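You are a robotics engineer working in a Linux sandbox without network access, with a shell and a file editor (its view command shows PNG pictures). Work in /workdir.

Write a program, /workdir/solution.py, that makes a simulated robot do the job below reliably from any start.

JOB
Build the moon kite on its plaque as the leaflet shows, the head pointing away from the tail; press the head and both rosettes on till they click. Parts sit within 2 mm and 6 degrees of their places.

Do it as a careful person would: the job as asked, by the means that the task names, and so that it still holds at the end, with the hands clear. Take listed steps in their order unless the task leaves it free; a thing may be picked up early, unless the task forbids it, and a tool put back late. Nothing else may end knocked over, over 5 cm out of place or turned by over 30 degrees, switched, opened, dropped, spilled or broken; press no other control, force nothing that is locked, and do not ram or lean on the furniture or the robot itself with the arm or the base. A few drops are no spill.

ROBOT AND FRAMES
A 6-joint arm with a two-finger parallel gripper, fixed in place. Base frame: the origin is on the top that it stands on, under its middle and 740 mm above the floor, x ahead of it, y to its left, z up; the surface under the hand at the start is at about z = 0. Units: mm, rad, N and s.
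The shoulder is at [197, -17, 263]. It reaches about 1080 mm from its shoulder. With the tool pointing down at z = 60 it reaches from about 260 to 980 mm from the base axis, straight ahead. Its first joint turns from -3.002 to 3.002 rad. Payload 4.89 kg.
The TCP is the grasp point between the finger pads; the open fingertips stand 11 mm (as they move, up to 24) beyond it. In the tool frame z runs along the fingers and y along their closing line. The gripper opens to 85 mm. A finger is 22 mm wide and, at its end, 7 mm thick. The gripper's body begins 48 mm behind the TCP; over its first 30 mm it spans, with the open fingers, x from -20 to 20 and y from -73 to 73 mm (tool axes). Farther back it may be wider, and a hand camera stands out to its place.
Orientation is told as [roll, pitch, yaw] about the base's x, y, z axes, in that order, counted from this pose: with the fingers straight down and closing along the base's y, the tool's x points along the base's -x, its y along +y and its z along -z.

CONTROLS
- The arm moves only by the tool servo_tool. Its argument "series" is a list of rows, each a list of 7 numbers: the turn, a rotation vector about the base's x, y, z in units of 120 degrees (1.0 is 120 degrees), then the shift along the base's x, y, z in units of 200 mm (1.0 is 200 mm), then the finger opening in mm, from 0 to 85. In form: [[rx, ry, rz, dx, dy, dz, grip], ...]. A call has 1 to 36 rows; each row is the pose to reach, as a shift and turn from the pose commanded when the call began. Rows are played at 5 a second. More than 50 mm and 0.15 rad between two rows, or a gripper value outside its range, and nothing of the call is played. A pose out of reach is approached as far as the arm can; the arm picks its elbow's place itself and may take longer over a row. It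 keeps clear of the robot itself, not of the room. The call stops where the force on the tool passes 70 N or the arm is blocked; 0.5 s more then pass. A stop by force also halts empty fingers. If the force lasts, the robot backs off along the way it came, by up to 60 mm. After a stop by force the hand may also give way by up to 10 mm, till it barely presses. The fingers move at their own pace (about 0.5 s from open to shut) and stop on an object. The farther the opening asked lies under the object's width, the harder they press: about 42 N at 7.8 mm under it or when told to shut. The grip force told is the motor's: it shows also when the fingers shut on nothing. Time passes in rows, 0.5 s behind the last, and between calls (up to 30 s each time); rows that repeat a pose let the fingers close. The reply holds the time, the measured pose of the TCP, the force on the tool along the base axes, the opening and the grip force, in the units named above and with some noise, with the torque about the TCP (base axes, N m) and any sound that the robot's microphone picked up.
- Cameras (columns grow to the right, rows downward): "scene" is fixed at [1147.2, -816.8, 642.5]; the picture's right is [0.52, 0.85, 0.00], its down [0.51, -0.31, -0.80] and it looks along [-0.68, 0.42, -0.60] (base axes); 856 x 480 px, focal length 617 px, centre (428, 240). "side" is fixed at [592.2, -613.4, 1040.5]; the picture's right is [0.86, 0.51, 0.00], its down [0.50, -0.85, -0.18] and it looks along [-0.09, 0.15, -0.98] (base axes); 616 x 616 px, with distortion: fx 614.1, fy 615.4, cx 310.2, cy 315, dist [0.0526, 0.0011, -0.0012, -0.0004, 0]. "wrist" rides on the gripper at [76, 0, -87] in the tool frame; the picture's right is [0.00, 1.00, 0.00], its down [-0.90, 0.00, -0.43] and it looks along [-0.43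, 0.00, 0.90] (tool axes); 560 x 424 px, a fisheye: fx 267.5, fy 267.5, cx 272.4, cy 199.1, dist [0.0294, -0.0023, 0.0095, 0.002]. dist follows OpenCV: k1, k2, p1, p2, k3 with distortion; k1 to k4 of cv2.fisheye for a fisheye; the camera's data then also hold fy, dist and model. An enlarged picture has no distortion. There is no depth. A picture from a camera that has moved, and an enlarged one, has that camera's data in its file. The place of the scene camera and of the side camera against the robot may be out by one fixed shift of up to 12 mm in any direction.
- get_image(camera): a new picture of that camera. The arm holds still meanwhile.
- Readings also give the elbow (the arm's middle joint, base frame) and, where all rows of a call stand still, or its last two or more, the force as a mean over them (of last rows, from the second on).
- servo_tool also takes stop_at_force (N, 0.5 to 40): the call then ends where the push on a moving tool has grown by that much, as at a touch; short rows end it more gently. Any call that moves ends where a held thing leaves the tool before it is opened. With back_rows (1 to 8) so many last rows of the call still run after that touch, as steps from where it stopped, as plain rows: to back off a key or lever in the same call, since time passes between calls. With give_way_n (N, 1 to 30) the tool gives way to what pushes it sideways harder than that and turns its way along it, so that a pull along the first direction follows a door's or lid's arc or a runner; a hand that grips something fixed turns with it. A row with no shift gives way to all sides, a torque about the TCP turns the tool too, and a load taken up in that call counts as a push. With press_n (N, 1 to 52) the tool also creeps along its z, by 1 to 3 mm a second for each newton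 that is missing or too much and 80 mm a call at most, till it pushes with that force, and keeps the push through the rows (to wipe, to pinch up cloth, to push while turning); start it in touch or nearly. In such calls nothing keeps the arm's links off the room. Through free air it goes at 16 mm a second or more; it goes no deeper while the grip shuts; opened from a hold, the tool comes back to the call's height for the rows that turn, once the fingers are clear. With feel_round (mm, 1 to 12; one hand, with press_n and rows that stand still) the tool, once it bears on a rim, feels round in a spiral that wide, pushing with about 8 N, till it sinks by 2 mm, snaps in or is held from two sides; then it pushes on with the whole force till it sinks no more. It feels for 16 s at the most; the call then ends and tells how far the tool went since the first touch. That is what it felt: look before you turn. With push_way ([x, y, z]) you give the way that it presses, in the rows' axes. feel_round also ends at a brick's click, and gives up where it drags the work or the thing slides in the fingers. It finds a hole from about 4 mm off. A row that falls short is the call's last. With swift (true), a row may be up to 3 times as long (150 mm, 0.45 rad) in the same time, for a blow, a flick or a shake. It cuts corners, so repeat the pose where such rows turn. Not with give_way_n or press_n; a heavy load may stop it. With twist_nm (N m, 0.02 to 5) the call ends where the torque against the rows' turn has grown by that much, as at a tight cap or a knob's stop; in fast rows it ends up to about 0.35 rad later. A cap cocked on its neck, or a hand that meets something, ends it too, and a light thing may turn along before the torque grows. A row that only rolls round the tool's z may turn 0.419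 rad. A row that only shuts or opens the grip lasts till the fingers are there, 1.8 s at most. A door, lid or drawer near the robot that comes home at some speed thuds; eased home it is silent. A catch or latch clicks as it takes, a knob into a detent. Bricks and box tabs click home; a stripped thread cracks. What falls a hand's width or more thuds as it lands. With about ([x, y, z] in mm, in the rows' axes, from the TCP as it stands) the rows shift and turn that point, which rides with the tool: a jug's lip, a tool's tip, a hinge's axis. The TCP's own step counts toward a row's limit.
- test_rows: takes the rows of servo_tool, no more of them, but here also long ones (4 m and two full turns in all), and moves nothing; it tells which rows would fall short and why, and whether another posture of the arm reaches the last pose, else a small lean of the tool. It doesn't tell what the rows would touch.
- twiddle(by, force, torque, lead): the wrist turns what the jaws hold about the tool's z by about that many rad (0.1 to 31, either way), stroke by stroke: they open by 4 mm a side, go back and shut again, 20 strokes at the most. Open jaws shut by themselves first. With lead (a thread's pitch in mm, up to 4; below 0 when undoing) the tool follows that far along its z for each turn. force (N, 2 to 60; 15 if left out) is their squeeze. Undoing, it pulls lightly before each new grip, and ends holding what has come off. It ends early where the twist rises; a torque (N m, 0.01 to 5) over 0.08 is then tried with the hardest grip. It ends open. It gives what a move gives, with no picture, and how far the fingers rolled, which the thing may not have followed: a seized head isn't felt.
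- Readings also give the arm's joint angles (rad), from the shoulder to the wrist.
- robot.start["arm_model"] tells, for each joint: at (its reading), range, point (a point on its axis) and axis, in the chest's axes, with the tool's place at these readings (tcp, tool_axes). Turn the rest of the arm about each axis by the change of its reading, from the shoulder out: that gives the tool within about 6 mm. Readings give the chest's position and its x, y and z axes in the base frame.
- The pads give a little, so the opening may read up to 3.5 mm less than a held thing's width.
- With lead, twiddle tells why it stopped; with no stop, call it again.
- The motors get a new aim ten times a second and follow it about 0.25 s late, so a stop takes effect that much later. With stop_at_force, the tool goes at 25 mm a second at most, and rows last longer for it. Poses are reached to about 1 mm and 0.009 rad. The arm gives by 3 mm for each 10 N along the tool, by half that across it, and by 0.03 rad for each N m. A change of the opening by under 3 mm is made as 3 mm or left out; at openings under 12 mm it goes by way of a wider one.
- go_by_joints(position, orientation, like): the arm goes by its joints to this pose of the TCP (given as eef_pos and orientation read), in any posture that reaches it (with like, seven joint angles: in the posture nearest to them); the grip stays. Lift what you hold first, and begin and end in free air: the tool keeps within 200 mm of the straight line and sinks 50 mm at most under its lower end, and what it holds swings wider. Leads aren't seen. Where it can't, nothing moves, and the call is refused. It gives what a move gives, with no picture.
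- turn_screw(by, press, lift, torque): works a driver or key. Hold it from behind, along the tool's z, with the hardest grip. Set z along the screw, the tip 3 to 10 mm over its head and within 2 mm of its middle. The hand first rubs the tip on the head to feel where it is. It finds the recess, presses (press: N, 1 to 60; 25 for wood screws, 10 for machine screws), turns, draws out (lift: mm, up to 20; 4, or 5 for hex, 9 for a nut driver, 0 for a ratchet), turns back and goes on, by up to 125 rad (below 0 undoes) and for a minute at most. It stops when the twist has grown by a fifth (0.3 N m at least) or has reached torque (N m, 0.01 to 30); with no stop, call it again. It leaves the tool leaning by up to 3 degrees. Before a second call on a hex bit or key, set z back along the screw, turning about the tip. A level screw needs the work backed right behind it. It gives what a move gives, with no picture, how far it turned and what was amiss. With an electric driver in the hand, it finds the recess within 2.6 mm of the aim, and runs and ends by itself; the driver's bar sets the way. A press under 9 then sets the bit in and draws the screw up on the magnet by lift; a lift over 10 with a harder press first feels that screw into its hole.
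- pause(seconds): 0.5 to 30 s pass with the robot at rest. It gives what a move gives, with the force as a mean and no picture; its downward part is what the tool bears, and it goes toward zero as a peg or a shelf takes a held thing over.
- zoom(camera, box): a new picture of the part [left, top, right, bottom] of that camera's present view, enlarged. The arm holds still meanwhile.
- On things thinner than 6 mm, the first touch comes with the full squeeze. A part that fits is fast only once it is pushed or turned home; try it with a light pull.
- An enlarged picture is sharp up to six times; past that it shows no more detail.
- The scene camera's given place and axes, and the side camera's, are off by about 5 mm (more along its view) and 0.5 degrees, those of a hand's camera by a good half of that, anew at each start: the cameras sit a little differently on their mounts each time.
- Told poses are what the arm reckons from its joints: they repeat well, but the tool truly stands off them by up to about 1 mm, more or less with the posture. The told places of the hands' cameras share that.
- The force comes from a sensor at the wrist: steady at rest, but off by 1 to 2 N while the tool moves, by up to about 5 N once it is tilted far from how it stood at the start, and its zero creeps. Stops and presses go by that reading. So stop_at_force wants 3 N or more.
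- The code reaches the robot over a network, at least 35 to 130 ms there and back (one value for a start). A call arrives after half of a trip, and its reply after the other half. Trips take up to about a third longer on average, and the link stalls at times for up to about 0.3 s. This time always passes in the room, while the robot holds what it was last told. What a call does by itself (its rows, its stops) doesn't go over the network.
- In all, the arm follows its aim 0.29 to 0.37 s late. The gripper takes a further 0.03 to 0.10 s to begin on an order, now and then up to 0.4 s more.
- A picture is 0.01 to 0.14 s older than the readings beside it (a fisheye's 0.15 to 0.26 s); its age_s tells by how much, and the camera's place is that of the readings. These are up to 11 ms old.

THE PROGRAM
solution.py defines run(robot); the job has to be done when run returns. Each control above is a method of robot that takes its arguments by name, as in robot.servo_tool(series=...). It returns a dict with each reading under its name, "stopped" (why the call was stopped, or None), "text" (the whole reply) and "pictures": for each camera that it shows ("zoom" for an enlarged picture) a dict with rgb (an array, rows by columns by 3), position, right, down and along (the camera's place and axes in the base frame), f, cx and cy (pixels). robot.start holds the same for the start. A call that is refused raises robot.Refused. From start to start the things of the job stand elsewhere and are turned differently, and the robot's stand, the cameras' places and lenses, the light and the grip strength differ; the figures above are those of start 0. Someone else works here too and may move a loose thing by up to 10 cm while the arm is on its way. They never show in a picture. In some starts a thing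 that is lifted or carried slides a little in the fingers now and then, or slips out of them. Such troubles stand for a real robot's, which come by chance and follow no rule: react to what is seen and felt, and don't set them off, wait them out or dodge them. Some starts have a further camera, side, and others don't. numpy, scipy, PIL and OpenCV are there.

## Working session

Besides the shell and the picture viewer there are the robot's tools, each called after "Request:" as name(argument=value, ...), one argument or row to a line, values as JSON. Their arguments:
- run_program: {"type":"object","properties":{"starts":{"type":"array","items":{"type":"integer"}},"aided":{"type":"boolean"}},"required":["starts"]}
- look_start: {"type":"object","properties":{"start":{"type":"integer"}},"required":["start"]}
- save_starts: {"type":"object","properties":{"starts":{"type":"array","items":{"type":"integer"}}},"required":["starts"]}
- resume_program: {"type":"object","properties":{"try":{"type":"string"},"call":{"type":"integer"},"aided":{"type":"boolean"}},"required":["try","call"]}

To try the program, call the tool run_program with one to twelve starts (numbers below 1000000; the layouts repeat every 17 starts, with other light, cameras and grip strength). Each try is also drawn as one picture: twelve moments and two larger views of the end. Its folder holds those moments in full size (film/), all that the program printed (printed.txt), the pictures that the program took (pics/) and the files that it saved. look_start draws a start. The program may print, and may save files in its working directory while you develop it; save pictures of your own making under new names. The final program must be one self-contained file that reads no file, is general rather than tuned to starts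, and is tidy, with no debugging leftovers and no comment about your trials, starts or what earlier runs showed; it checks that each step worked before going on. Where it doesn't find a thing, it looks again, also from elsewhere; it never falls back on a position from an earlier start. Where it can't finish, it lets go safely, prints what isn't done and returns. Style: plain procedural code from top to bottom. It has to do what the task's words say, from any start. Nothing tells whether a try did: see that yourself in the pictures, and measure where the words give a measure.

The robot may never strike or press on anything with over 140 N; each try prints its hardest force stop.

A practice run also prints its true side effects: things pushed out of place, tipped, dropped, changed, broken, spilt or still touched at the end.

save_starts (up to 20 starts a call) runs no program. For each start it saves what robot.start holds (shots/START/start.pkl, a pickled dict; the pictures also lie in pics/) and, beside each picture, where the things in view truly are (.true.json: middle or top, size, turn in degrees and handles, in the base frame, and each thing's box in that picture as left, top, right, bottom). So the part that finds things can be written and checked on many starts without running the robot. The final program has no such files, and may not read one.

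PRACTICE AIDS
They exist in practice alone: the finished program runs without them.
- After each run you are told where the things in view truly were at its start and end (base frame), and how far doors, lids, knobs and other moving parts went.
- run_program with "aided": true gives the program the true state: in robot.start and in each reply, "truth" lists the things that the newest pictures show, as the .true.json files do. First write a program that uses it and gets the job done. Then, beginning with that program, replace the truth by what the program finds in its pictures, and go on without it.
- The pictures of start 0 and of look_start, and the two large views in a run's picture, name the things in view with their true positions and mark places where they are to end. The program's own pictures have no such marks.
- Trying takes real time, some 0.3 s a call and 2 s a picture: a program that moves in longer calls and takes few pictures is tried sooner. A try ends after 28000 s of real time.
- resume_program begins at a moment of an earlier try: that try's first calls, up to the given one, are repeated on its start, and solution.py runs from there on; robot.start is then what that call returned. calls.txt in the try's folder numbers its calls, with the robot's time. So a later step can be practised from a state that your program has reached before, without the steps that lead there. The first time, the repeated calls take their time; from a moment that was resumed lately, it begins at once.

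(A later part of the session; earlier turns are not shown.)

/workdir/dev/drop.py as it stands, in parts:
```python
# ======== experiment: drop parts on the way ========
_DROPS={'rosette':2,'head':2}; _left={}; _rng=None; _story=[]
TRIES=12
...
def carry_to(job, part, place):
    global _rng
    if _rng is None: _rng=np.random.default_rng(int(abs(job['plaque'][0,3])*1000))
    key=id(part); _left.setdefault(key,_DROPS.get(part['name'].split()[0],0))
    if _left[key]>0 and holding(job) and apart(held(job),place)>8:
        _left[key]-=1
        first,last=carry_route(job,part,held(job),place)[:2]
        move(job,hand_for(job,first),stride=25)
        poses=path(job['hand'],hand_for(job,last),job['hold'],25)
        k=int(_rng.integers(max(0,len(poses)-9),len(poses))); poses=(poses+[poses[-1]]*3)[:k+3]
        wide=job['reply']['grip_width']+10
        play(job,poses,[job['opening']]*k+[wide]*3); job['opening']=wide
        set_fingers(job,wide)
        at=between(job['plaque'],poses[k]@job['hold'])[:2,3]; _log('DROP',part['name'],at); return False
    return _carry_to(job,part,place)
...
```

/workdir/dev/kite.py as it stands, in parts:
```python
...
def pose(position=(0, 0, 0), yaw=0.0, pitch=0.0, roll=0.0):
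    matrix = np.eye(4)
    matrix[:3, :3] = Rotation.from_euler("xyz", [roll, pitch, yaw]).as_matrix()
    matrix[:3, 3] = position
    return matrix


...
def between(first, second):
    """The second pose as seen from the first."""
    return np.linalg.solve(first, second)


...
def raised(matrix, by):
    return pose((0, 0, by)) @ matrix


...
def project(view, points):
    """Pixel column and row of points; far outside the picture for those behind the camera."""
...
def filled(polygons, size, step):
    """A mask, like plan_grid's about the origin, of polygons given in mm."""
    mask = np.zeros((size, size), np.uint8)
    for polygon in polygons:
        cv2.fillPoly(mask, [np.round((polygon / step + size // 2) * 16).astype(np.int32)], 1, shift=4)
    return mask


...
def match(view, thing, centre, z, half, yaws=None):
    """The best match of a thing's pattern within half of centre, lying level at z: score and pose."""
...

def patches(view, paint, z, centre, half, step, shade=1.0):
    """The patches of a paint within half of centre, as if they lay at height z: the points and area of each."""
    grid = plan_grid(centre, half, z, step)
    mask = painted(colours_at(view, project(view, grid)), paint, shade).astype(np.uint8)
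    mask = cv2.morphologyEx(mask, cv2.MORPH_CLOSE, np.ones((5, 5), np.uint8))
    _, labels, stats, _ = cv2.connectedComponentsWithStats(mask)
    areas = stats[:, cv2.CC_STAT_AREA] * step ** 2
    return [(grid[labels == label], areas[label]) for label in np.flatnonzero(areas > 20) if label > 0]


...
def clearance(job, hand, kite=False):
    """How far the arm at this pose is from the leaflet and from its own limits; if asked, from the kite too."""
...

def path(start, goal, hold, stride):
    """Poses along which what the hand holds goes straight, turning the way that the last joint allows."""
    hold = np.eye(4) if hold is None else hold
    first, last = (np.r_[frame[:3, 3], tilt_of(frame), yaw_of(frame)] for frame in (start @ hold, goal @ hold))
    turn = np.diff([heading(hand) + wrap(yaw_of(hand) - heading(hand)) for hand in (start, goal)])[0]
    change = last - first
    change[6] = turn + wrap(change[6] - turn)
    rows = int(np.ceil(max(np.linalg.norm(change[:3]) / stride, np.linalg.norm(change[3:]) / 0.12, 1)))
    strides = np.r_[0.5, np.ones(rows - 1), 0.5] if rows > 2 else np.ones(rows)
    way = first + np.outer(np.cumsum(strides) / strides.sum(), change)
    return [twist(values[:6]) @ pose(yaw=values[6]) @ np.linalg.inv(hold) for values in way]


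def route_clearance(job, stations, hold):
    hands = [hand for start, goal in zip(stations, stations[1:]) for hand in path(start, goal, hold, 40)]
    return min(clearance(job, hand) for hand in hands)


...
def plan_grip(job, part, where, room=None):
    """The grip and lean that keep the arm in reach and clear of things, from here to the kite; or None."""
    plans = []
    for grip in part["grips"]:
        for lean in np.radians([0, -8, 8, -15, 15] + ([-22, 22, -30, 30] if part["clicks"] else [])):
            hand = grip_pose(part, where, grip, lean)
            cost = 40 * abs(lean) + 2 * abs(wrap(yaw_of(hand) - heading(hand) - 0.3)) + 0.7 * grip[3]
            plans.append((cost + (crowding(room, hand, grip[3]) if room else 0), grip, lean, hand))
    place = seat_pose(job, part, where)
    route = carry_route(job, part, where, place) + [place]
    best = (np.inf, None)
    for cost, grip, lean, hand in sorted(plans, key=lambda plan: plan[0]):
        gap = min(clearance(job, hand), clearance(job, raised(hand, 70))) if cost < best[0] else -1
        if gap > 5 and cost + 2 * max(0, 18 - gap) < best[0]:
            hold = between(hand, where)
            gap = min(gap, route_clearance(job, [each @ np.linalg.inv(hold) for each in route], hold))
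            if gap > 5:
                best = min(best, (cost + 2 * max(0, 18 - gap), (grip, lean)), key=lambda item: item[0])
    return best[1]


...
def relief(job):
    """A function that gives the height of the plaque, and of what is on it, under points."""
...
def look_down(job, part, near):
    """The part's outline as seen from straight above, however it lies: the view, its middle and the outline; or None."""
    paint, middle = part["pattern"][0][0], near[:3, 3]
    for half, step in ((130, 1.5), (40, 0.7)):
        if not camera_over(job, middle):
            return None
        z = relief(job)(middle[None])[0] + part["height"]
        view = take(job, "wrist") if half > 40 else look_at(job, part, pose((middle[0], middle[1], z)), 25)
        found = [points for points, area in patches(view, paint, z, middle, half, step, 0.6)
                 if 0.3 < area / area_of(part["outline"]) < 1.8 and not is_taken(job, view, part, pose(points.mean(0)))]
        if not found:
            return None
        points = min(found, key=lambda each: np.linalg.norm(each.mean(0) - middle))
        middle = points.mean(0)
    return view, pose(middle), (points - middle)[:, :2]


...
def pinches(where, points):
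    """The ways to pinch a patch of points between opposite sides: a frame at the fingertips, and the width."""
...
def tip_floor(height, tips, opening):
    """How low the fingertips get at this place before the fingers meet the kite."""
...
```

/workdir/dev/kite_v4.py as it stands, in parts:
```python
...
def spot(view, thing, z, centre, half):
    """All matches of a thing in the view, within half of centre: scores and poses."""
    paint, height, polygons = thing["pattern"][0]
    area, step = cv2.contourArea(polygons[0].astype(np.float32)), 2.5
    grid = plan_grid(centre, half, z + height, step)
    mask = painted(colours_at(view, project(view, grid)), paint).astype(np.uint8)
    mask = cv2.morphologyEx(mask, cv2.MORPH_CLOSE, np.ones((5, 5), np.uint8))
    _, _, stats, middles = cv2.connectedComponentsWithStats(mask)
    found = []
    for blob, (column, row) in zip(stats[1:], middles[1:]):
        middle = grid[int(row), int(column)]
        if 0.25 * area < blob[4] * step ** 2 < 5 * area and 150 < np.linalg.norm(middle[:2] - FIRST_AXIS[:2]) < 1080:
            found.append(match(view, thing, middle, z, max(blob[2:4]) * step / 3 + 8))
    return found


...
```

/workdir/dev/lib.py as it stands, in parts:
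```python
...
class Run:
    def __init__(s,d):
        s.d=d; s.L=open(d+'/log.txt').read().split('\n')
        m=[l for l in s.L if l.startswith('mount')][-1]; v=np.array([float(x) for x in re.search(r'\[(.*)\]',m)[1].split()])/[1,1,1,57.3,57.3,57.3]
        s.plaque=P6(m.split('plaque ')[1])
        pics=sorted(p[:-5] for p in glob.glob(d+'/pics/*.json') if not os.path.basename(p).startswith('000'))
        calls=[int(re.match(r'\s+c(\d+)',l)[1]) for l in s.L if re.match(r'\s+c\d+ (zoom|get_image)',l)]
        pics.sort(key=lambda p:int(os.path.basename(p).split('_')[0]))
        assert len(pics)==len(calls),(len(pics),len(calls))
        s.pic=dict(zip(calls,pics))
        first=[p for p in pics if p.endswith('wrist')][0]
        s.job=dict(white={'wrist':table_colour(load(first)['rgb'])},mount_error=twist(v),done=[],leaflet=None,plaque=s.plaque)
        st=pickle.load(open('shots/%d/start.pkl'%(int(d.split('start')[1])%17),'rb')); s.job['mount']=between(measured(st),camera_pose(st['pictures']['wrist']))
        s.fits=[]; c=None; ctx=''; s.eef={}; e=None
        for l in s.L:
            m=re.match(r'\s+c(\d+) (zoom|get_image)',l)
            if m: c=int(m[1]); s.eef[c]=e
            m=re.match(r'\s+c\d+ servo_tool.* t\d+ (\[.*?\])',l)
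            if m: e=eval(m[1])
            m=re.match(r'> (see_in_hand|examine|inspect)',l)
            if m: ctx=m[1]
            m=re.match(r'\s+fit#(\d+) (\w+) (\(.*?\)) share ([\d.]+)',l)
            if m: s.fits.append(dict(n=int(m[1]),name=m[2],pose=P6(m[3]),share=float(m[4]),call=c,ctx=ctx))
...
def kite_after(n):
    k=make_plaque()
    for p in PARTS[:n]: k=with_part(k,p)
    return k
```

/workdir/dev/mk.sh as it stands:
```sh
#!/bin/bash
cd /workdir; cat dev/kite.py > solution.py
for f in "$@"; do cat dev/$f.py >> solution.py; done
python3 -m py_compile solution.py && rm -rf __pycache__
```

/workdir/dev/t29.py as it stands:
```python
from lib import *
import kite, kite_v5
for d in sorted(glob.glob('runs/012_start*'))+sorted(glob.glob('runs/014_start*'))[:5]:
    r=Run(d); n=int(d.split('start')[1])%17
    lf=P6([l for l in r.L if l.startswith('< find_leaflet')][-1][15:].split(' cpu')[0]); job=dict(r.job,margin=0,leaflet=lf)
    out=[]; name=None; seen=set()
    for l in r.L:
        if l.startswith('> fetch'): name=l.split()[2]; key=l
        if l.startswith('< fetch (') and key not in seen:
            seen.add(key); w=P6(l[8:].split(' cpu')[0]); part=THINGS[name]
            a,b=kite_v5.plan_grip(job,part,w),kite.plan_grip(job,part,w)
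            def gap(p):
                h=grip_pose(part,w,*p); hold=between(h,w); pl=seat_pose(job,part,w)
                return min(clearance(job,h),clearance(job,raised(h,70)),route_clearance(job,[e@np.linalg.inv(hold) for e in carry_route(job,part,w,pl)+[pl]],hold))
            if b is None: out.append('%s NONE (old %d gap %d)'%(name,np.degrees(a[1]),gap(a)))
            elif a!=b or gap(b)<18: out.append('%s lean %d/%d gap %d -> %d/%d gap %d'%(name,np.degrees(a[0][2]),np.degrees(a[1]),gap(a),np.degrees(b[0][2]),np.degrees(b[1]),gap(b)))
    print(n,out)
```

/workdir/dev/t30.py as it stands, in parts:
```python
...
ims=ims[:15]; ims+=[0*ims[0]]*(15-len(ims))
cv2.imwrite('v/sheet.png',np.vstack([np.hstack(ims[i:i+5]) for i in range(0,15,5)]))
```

```bash
cd /workdir; python3 - <<'E'
s=open('dev/kite.py').read()
def rep(a,b):
    global s
    assert s.count(a)==1,(s.count(a),a)
    s=s.replace(a,b)
rep("def patches(view, paint, z, centre, half, step, shade=1.0):","def patches(view, paint, z, centre, half, step):")
rep("project(view, grid)), paint, shade).astype(np.uint8)","project(view, grid)), paint).astype(np.uint8)")
rep("middle, half, step, 0.6)","middle, half, step)")
rep('''        gap = min(clearance(job, hand), clearance(job, raised(hand, 70))) if cost < best[0] else -1
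        if gap > 5 and cost + 2 * max(0, 18 - gap) < best[0]:
            hold = between(hand, where)
            gap = min(gap, route_clearance(job, [each @ np.linalg.inv(hold) for each in route], hold))
            if gap > 5:
                best = min(best, (cost + 2 * max(0, 18 - gap), (grip, lean)), key=lambda item: item[0])
    return best[1]
''','''        if cost < best[0] and cost + tightness(clearance(job, hand)) < best[0]:
            hold = between(hand, where)
            gap = route_clearance(job, [hand] + [each @ np.linalg.inv(hold) for each in route], hold)
            gap = min(gap, clearance(job, hand), clearance(job, raised(hand, 70)))
            best = min(best, (cost + tightness(gap), (grip, lean)), key=lambda item: item[0])
    return best[1]
''')
rep('''def path(start, goal, hold, stride):''','''def tightness(gap):
    """A cost for the arm's clearance."""
    return 2 * max(0, 18 - gap) + 10 * max(0, 6 - gap) if gap > -3 else np.inf


def path(start, goal, hold, stride):''')
open('dev/kite.py','w').write(s)
E
python3 dev/t29.py
cat > dev/t33.py <<'E'
from lib import *
import kite
job=dict(kite=kite_after(6),plaque=pose((550,-330,0)),leaflet=None,margin=0,hand=pose()); h=relief(job)
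o=THINGS['head']['outline']; m=filled([o],101,.7); pts0=(np.argwhere(m)[:,::-1]-50)*.7
for ang in range(0,360,20):
    pts=pts0@pose(yaw=np.radians(ang))[:2,:2].T; best={}
    ways=pinches(pose((550,-330,34)),pts)[:30]; n=0
    for x in range(-70,-30,2):
        for y in range(-44,-12,2):
            sh=np.array([x,y,0])
            if (h(np.c_[pts[::7]+[550+x,-330+y],0*pts[::7,0]])>20).any(): continue
            n+=1
            for gap in (3,1.5):
                best[gap]=best.get(gap,0)+any(tip_floor(h,pose(sh)@f@pose((a,0,0)),w+2*gap)<31 for f,w in ways for a in (0,-5,5))
    print(ang,n,best)
E
python3 dev/t33.py
```

```text
15 ['tail lean 0/0 gap 11 -> 0/0 gap 11', 'wing lean 0/0 gap 11 -> 0/0 gap 11', 'rosette lean 345/0 gap 17 -> 345/0 gap 17', 'bow lean 0/0 gap 15 -> 0/0 gap 15']
16 []
0 []
1 []
2 []
3 ['tail lean 0/0 gap 8 -> 0/8 gap 22', 'wing lean 0/8 gap 6 -> 0/14 gap 16', 'rosette lean 315/-8 gap 17 -> 315/-8 gap 17']
4 []
5 []
6 ['head lean 66/14 gap 17 -> 66/14 gap 17']
7 []
8 ['tail lean 0/0 gap 5 -> 0/0 gap 5', 'wing lean 0/0 gap 6 -> 0/0 gap 6', 'rosette lean 29/29 gap 9 -> 315/0 gap 5', 'rosette lean 330/-8 gap 17 -> 330/-8 gap 17']
9 []
10 []
11 ['tail lean 0/8 gap 12 -> 0/14 gap 25', 'wing lean 0/14 gap 6 -> 0/14 gap 6']
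12 ['rosette lean 330/-14 gap 17 -> 330/-14 gap 17']
13 ['tail lean 0/0 gap 15 -> 0/0 gap 15', 'wing lean 0/0 gap 16 -> 0/0 gap 16', 'rosette lean 345/0 gap 15 -> 345/0 gap 15']
14 []
0 3 {3: 0, 1.5: 0}
20 8 {3: 0, 1.5: 0}
40 43 {3: 0, 1.5: 0}
60 107 {3: 0, 1.5: 0}
80 82 {3: 0, 1.5: 0}
100 36 {3: 0, 1.5: 0}
120 13 {3: 0, 1.5: 0}
140 3 {3: 0, 1.5: 0}
160 0 {}
180 2 {3: 0, 1.5: 0}
200 27 {3: 0, 1.5: 0}
220 74 {3: 0, 1.5: 0}
240 53 {3: 0, 1.5: 0}
260 39 {3: 0, 1.5: 0}
280 38 {3: 0, 1.5: 0}
300 27 {3: 0, 1.5: 3}
320 18 {3: 0, 1.5: 1}
340 7 {3: 0, 1.5: 0}
```

```bash
cd /workdir
sed -e "s/_DROPS={'rosette':2,'head':2}/_DROPS={'tail':2,'wing':2,'waist':2,'bow':2}/" -e "s/max(0,len(poses)-9)/0/" dev/drop.py > dev/dropflat.py; dev/mk.sh debug dropflat
```

```text
(no output)
```

Request:
run_program(
  starts=[119,120,121,123,124,125,127,130],
)

```text
start 119: the program ran to its end; ended at 478 s after 335 calls; force stops 0; side effects: none; picture: runs/018_start119/film.png
truly, at the start (base frame, mm): kite plaque middle [543.0, -360.0, 26.0], turned 6.0 degrees; crescent tail middle [272.0, -309.0, 21.0], turned 3.0 degrees; kite wing middle [280.0, -416.0, 21.0], turned -2.0 degrees; humming bow middle [790.0, -437.0, 21.0], turned 2.0 degrees; waist piece middle [790.0, -367.0, 21.0], turned 92.0 degrees; rosette middle [712.0, -383.0, 7.0], turned 16.0 degrees; rosette middle [648.0, -530.0, 7.0], turned 32.0 degrees; kite head middle [810.0, -262.0, 7.0], turned 44.0 degrees
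truly, at the end (base frame, mm): kite plaque middle [544.0, -360.0, 26.0], turned 6.0 degrees; crescent tail middle [550.0, -419.0, 35.0], turned 6.0 degrees; kite wing middle [500.0, -368.0, 37.0], turned -15.0 degrees; humming bow middle [790.0, -437.0, 21.0], turned 2.0 degrees; waist piece middle [790.0, -367.0, 21.0], turned 92.0 degrees; rosette middle [712.0, -383.0, 7.0], turned 16.0 degrees; rosette middle [648.0, -530.0, 7.0], turned 32.0 degrees; kite head middle [810.0, -262.0, 7.0], turned 44.0 degrees; leaflet middle [567.0, -49.0, 133.0], turned -5.0 degrees
Stopped: the wing was not found, or could not be gripped. Not on the kite: wing, waist piece, rosette, rosette, bow, head
n: fetch 6, put_on False 4, descents 1, survey 7, press_home 0, snaps 0, stops 26, leant 0, lost 0 set()
sg |t[-77.64 -39.82]g |t[ -9.82 -75.1 ]g+g |w[-109.83  -3.49]g |w[-10.54 15.98]XXsXXXXsXXXXsXXXXsXXXXsXXXXsXXXX

start 120: the program ran to its end; ended at 430 s after 308 calls; force stops 0; side effects: none; picture: runs/018_start120/film.png
truly, at the start (base frame, mm): kite plaque middle [559.0, -214.0, 26.0], turned -3.0 degrees; crescent tail middle [279.0, -205.0, 21.0], turned 0.0 degrees; kite wing middle [303.0, -312.0, 21.0], turned 3.0 degrees; humming bow middle [790.0, -337.0, 21.0], turned 2.0 degrees; waist piece middle [790.0, -267.0, 21.0], turned 92.0 degrees; rosette middle [807.0, -475.0, 7.0], turned 143.0 degrees; rosette middle [937.0, -208.0, 7.0], turned -126.0 degrees; kite head middle [692.0, -405.0, 7.0], turned -76.0 degrees
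truly, at the end (base frame, mm): kite plaque middle [559.0, -214.0, 26.0], turned -3.0 degrees; crescent tail middle [556.0, -273.0, 33.0], turned -3.0 degrees; kite wing middle [532.0, -224.0, 35.0], turned -16.0 degrees; humming bow middle [790.0, -337.0, 21.0], turned 2.0 degrees; waist piece middle [790.0, -267.0, 21.0], turned 92.0 degrees; rosette middle [807.0, -475.0, 7.0], turned 143.0 degrees; rosette middle [937.0, -208.0, 7.0], turned -126.0 degrees; kite head middle [692.0, -405.0, 7.0], turned -76.0 degrees; leaflet middle [598.0, 66.0, 133.0], turned -3.0 degrees
Stopped: the wing was not found, or could not be gripped. Not on the kite: wing, waist piece, rosette, rosette, bow, head
n: fetch 5, put_on False 3, descents 1, survey 7, press_home 0, snaps 0, stops 24, leant 0, lost 0 set()
sg |t[-81.25 -64.74]g |t[-33.13 -73.51]g+g |w[ 0.01 17.98]XXsXXXXsXXXXsXXXXsXXXXsXXXXsXX

start 121: the program ran to its end; ended at 682 s after 487 calls; force stops 0; side effects: none; picture: runs/018_start121/film.png
truly, at the start (base frame, mm): kite plaque middle [530.0, -364.0, 26.0], turned -2.0 degrees; crescent tail middle [278.0, -314.0, 21.0], turned -2.0 degrees; kite wing middle [280.0, -416.0, 21.0], turned -2.0 degrees; humming bow middle [790.0, -437.0, 21.0], turned 2.0 degrees; waist piece middle [790.0, -367.0, 21.0], turned 92.0 degrees; rosette middle [877.0, -287.0, 7.0], turned -134.0 degrees; rosette middle [772.0, -286.0, 7.0], turned 78.0 degrees; kite head middle [788.0, -496.0, 7.0], turned -125.0 degrees; leaflet middle [608.0, -53.0, 133.0], turned -1.0 degrees
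truly, at the end (base frame, mm): kite plaque middle [530.0, -364.0, 26.0], turned -3.0 degrees; crescent tail middle [527.0, -423.0, 33.0], turned -3.0 degrees; kite wing middle [531.0, -340.0, 33.0], turned -3.0 degrees; humming bow middle [670.0, -361.0, 25.0], turned 15.0 degrees; waist piece middle [528.0, -395.0, 39.0], turned 177.0 degrees; rosette middle [530.0, -346.0, 49.0], turned -134.0 degrees; rosette middle [526.0, -444.0, 49.0], turned 78.0 degrees; kite head middle [788.0, -496.0, 7.0], turned -125.0 degrees; leaflet middle [608.0, -53.0, 133.0], turned -1.0 degrees
Stopped: the bow was not found, or could not be gripped. Not on the kite: bow, head
n: fetch 13, put_on False 7, descents 5, survey 7, press_home 0, snaps 2, stops 26, leant 0, lost 0 {' snap'}
sg |t[-103.75 -40.34]g |t[-10.42 -75.72]g+g |w[-78.53 -9.88]g |w[-32.29  8.97]g+g |w[201.03  6.38]g |w[126.16  3.43]g+g+g+g |b[98.55 32.8 ]XXsXXXXsXXXXsXXXXsXXXXsXXXXsXXXX

start 123: the program ran to its end; ended at 945 s after 675 calls; force stops 0; side effects: none; picture: runs/018_start123/film.png
truly, at the start (base frame, mm): kite plaque middle [483.0, -335.0, 26.0], turned -1.0 degrees; crescent tail middle [228.0, -288.0, 21.0], turned 2.0 degrees; kite wing middle [230.0, -416.0, 21.0], turned -2.0 degrees; humming bow middle [740.0, -437.0, 21.0], turned 2.0 degrees; waist piece middle [740.0, -367.0, 21.0], turned 92.0 degrees; rosette middle [650.0, -366.0, 7.0], turned 7.0 degrees; rosette middle [700.0, -521.0, 7.0], turned 9.0 degrees; kite head middle [587.0, -530.0, 7.0], turned 11.0 degrees
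truly, at the end (base frame, mm): kite plaque middle [483.0, -335.0, 26.0], turned -1.0 degrees; crescent tail middle [482.0, -394.0, 33.0], turned -1.0 degrees; kite wing middle [484.0, -311.0, 33.0], turned -1.0 degrees; humming bow middle [560.0, -287.0, 27.0], turned -21.0 degrees; waist piece middle [483.0, -366.0, 39.0], turned 179.0 degrees; rosette middle [483.0, -317.0, 49.0], turned 6.0 degrees; rosette middle [482.0, -415.0, 49.0], turned 9.0 degrees; kite head middle [587.0, -530.0, 7.0], turned 11.0 degrees; leaflet middle [564.0, -64.0, 133.0], turned -6.0 degrees
Stopped: the bow was not found, or could not be gripped. Not on the kite: bow, head
n: fetch 15, put_on False 9, descents 5, survey 11, press_home 0, snaps 2, stops 44, leant 0, lost 0 {' snap'}
sg |t[-242.54  17.79]g |t[-11.54 -75.28]g~g~g+g |w[-103.18 -26.5 ]g |w[-57.3  -5.99]g+g |w[175.9 -19.51]XXsXXXXsXXXXsXXXXsg |w[102.01 -5.52]g+g+g+g |b[49.66 50.64]XXsXXXXsXXXXsXXXXsXXXXsXXXXXXsXXXX

start 124: the program ran to its end; ended at 444 s after 323 calls; force stops 0; side effects: none; picture: runs/018_start124/film.png
truly, at the start (base frame, mm): kite plaque middle [501.0, -319.0, 26.0], turned -175.0 degrees; crescent tail middle [224.0, -238.0, 21.0], turned 6.0 degrees; kite wing middle [230.0, -366.0, 21.0], turned -2.0 degrees; humming bow middle [740.0, -387.0, 21.0], turned 2.0 degrees; waist piece middle [740.0, -317.0, 21.0], turned 92.0 degrees; rosette middle [664.0, -230.0, 7.0], turned 44.0 degrees; rosette middle [668.0, -315.0, 7.0], turned 157.0 degrees; kite head middle [808.0, -112.0, 7.0], turned 4.0 degrees; leaflet middle [514.0, 18.0, 133.0], turned -3.0 degrees
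truly, at the end (base frame, mm): kite plaque middle [501.0, -321.0, 26.0], turned -175.0 degrees; crescent tail middle [495.0, -262.0, 33.0], turned -175.0 degrees; kite wing middle [500.0, -313.0, 44.0], turned -2.0 degrees; humming bow middle [740.0, -387.0, 21.0], turned 2.0 degrees; waist piece middle [740.0, -317.0, 21.0], turned 92.0 degrees; rosette middle [664.0, -230.0, 7.0], turned 44.0 degrees; rosette middle [668.0, -315.0, 7.0], turned 157.0 degrees; kite head middle [808.0, -112.0, 7.0], turned 4.0 degrees; leaflet middle [514.0, 18.0, 133.0], turned -3.0 degrees
Stopped: the wing was not found, or could not be gripped. Not on the kite: wing, waist piece, rosette, rosette, bow, head
n: fetch 6, put_on False 4, descents 1, survey 7, press_home 0, snaps 0, stops 24, leant 0, lost 0 set()
sg |t[122.91 -38.31]g |t[ 59.07 -19.47]g+g |w[57.04 5.6 ]g |w[-0.11 -0.15]XXsXXXXsXXXXsXXXXsXXXXsXXsXXXX

start 125: the program ran to its end; ended at 501 s after 371 calls; force stops 0; side effects: none; picture: runs/018_start125/film.png
truly, at the start (base frame, mm): kite plaque middle [549.0, -370.0, 26.0], turned -7.0 degrees; crescent tail middle [286.0, -291.0, 21.0], turned -5.0 degrees; kite wing middle [280.0, -416.0, 21.0], turned -2.0 degrees; humming bow middle [790.0, -437.0, 21.0], turned 2.0 degrees; waist piece middle [790.0, -367.0, 21.0], turned 92.0 degrees; rosette middle [860.0, -289.0, 7.0], turned 127.0 degrees; rosette middle [902.0, -184.0, 7.0], turned -21.0 degrees; kite head middle [784.0, -211.0, 7.0], turned -126.0 degrees; leaflet middle [600.0, -58.0, 133.0], turned -3.0 degrees
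truly, at the end (base frame, mm): kite plaque middle [549.0, -370.0, 26.0], turned -7.0 degrees; crescent tail middle [542.0, -428.0, 33.0], turned -8.0 degrees; kite wing middle [552.0, -346.0, 33.0], turned -7.0 degrees; humming bow middle [790.0, -437.0, 21.0], turned 2.0 degrees; waist piece middle [568.0, -396.0, 31.0], turned 86.0 degrees; rosette middle [860.0, -289.0, 7.0], turned 127.0 degrees; rosette middle [902.0, -184.0, 7.0], turned -21.0 degrees; kite head middle [784.0, -211.0, 7.0], turned -126.0 degrees; leaflet middle [600.0, -58.0, 133.0], turned -3.0 degrees
Stopped: the waist piece was not found, or could not be gripped. Not on the kite: waist piece, rosette, rosette, bow, head
n: fetch 9, put_on False 6, descents 2, survey 7, press_home 0, snaps 0, stops 24, leant 0, lost 0 set()
sg |t[-101.25 -41.17]g |t[-102.83 -35.39]g+g |w[-119.23 -29.89]g |w[ 0.03 17.94]g+g |w[ 0.02 -0.12]g |w[ 0.02 -0.12]XXsXXXXsXXXXsXXXXsXXXXsXXXXsXX

start 127: the program ran to its end; ended at 607 s after 449 calls; force stops 0; side effects: none; picture: runs/018_start127/film.png
truly, at the start (base frame, mm): kite plaque middle [548.0, -279.0, 26.0], turned 3.0 degrees; crescent tail middle [281.0, -237.0, 21.0], turned 8.0 degrees; kite wing middle [280.0, -366.0, 21.0], turned -2.0 degrees; humming bow middle [790.0, -387.0, 21.0], turned 2.0 degrees; waist piece middle [790.0, -317.0, 21.0], turned 92.0 degrees; rosette middle [762.0, -483.0, 7.0], turned 98.0 degrees; rosette middle [431.0, -457.0, 7.0], turned 92.0 degrees; kite head middle [791.0, -178.0, 7.0], turned 76.0 degrees; leaflet middle [482.0, 4.0, 133.0], turned -2.0 degrees
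truly, at the end (base frame, mm): kite plaque middle [549.0, -279.0, 26.0], turned 3.0 degrees; crescent tail middle [552.0, -338.0, 33.0], turned 2.0 degrees; kite wing middle [547.0, -255.0, 33.0], turned 3.0 degrees; humming bow middle [657.0, -289.0, 23.0], turned -3.0 degrees; waist piece middle [550.0, -310.0, 39.0], turned 3.0 degrees; rosette middle [548.0, -261.0, 49.0], turned 98.0 degrees; rosette middle [552.0, -359.0, 49.0], turned 92.0 degrees; kite head middle [791.0, -178.0, 7.0], turned 76.0 degrees; leaflet middle [482.0, 4.0, 133.0], turned -2.0 degrees
Stopped: the bow was not found, or could not be gripped. Not on the kite: bow, head
n: fetch 14, put_on False 8, descents 5, survey 6, press_home 0, snaps 2, stops 24, leant 0, lost 0 {' snap'}
sg |t[-120.49 -27.84]g |t[-141.49 -21.2 ]g+g |w[-124.87 -26.96]g |w[-57.17 -2. ]g+g |w[ 0.04 -0.06]Xg |w[11.36 -2.5 ]g+g+g+g |b[154.83 -43.27]g |b[80.88 17.55]XXsXXXXsXXXXsXXXXsXXXXsXXXX

start 130: the program ran to its end; ended at 414 s after 285 calls; force stops 0; side effects: none; picture: runs/018_start130/film.png
truly, at the start (base frame, mm): kite plaque middle [549.0, -331.0, 26.0], turned -2.0 degrees; crescent tail middle [277.0, -302.0, 21.0], turned 2.0 degrees; kite wing middle [267.0, -407.0, 21.0], turned 1.0 degrees; humming bow middle [790.0, -437.0, 21.0], turned 2.0 degrees; waist piece middle [790.0, -367.0, 21.0], turned 92.0 degrees; rosette middle [751.0, -297.0, 7.0], turned -8.0 degrees; rosette middle [702.0, -526.0, 7.0], turned -176.0 degrees; kite head middle [919.0, -400.0, 7.0], turned 110.0 degrees; leaflet middle [476.0, -42.0, 133.0], turned 7.0 degrees
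truly, at the end (base frame, mm): kite plaque middle [549.0, -331.0, 26.0], turned -2.0 degrees; crescent tail middle [547.0, -390.0, 33.0], turned -2.0 degrees; kite wing middle [550.0, -308.0, 33.0], turned -2.0 degrees; humming bow middle [788.0, -436.0, 21.0], turned 17.0 degrees; waist piece middle [548.0, -363.0, 39.0], turned 178.0 degrees; rosette middle [547.0, -411.0, 49.0], turned -8.0 degrees; rosette middle [549.0, -313.0, 49.0], turned -176.0 degrees; kite head middle [919.0, -400.0, 7.0], turned 110.0 degrees; leaflet middle [476.0, -42.0, 133.0], turned 7.0 degrees
Stopped: the bow was not found, or could not be gripped. Not on the kite: bow, head
n: fetch 13, put_on False 7, descents 5, survey 6, press_home 0, snaps 2, stops 0, leant 0, lost 0 {' snap'}
sg |t[-102.01 -49.9 ]g |t[-56.82 -63.85]g+g |w[-151.59 -40.09]g |w[-78.74 -13.41]g+g |w[205.13 -24.65]g |w[174.84 -21.19]g+g+g+g |b[233.82 -82.78]sssss
```

```bash
cd /workdir
cat > dev/t34.py <<'E'
from lib import *
ims=[]
for d in sorted(glob.glob('runs/018_start*')):
    r=Run(d); last=max(i for i,l in enumerate(r.L) if l.startswith('DROP'))
    k=[i for i,l in enumerate(r.L) if i>last and l.startswith("< examine [")]
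    if k:
        i=k[0]; print(d[-3:],r.L[i][:110]); print('    ',[l[:150] for l in r.L[i:i+6] if 'STOP' in l])
        j=max(q for q in range(i) if r.L[q].startswith('> examine'))
    else: j=[i for i,l in enumerate(r.L) if i>last and l.startswith("> examine")][0]; i=j+12; print('\n'.join(l[:130] for l in r.L[j:j+14]))
    c=[int(re.match(r'\s+c(\d+)',l)[1]) for l in r.L[j:i] if ' zoom ' in l][0]
    im=cv2.imread(r.pic[c]+'.png'); k=460/max(im.shape[:2]); im=cv2.resize(im,None,fx=k,fy=k,interpolation=cv2.INTER_AREA)
    t=np.zeros((460,460,3),np.uint8); t[:im.shape[0],:im.shape[1]]=im; cv2.putText(t,d[-3:],(3,18),0,.6,(255,255,0),2); ims.append(t)
ims.append(0*ims[0])
cv2.imwrite('v/sheet.png',np.vstack([np.hstack(ims[i:i+3]) for i in (0,3,6)]))
E
python3 dev/t34.py; echo; for d in runs/01[0-2]_start*; do grep -B200 "left the tool" $d/log.txt | grep -E "^> fetch|left the tool" | awk '/^> fetch/{p=$3} /left the tool/{printf "%s ", p}'; done; echo; ls -d runs/01[0-2]_start* | wc -l
```

```text
119 < examine ['(497.10 -377.09 36.98 | 18.63 -5.65 -10.29)', [[0, 6, 0.0, 56], 0.0]] cpu 0.3
     ["  c95 servo_tool 6 {'stop_at_force': 5} t138 [494.2, -379.6, 64.4] [0.321, -0.101, -0.175] F [0.1, 0.1, 1.6] STOP stopped in row 4: the force on the t"]
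120 < examine ['(529.34 -231.57 36.80 | 7.36 -6.25 -17.02)', [[0, 6, 0.0, 56], 0.0]] cpu 0.3
     ["  c82 servo_tool 5 {'stop_at_force': 5} t117 [528.6, -228.1, 57.7] [0.126, -0.11, -0.295] F [-0.3, 0.3, 2.2] STOP stopped in row 5: the force on the t"]
121 < examine ['(667.17 -353.73 24.52 | -21.79 13.21 16.78)', [[0, -0.2, 0.0, 16.3], 0.0]] cpu 0.9
     ["  c231 servo_tool 6 {'stop_at_force': 5} t316 [669.8, -344.0, 46.5] [-0.38, 0.236, 0.293] F [-0.2, -0.1, -0.4] STOP stopped in row 6: the force on the"]
123 < examine ['(564.29 -278.10 30.20 | -1.34 4.83 -20.60)', [[0, -0.2, 0.0, 16.3], 0.0]] cpu 0.3
     ["  c415 servo_tool 5 {'stop_at_force': 5} t578 [566.3, -278.8, 53.8] [-0.028, 0.082, -0.356] F [0.1, 0.5, 1.7] STOP stopped in row 5: the force on the "]
124 < examine ['(499.62 -315.48 48.82 | -24.47 -1.69 -2.02)', [[0, 6, 0.0, 56], 0.0]] cpu 0.4
     ["  c99 servo_tool 5 {'stop_at_force': 5} t140 [500.1, -303.8, 61.7] [-0.428, -0.026, -0.039] F [0.8, 0.9, -0.8] STOP stopped in row 5: the force on the"]
125 < examine ['(571.28 -389.66 38.58 | 21.16 10.24 -11.99)', [[0, 0, -0.18, 39.4], 0.0]] cpu 0.3
     ["  c147 servo_tool 6 {'stop_at_force': 5} t199 [573.3, -399.7, 62.3] [0.333, 0.236, -0.379] F [-0.9, -0.8, 1.3] STOP stopped in row 5: the force on the"]
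127 < examine ['(657.29 -279.19 25.89 | 0.00 0.00 -2.98)', [[0, -0.2, 0.0, 16.3], 0.0]] cpu 0.5
     ["  c248 servo_tool 5 {'stop_at_force': 5} t343 [657.3, -279.7, 59.9] [0.001, 0.002, -0.054] F [0.5, -0.4, 1.7] STOP stopped in row 3: the force on the "]
> examine bow (0, 84, 36)
  c219 servo_tool 1  t294 [739.6, -391.1, 92.2] [0.003, -0.004, 0.024] F [-0.1, 0.3, -0.3]  g 85.3 0.1 
  c220 servo_tool 3  t295 [739.7, -390.4, 117.7] [0.003, -0.004, 0.024] F [0.2, 0.3, -0.7]  g 85.3 0.0 
  c221 zoom {'camera': 'wrist', 'box': [217, 33, 342, 305]}
  c222 zoom {'camera': 'wrist', 'box': [200, 33, 422, 342]}
< examine None cpu 0.1
> survey
  c223 servo_tool 17  t300 [548.6, -331.5, 334.9] [0.0, 0.002, 1.672] F [0.3, 0.1, -0.4]  g 85.3 0.1 
  c224 get_image {'camera': 'wrist'}
  c225 servo_tool 18  t304 [548.6, -331.6, 334.7] [-0.002, 0.0, -0.122] F [0.2, -0.6, -0.3]  g 85.3 0.0 
  c226 get_image {'camera': 'wrist'}
  c227 servo_tool 20  t309 [548.5, -331.5, 334.9] [0.005, -0.002, -2.122] F [0.3, 0.2, -0.8]  g 85.3 0.1 
  c228 get_image {'camera': 'wrist'}
  c229 get_image {'camera': 'scene'}

tail tail rosette tail waist wing tail tail tail tail rosette tail waist 
30
```

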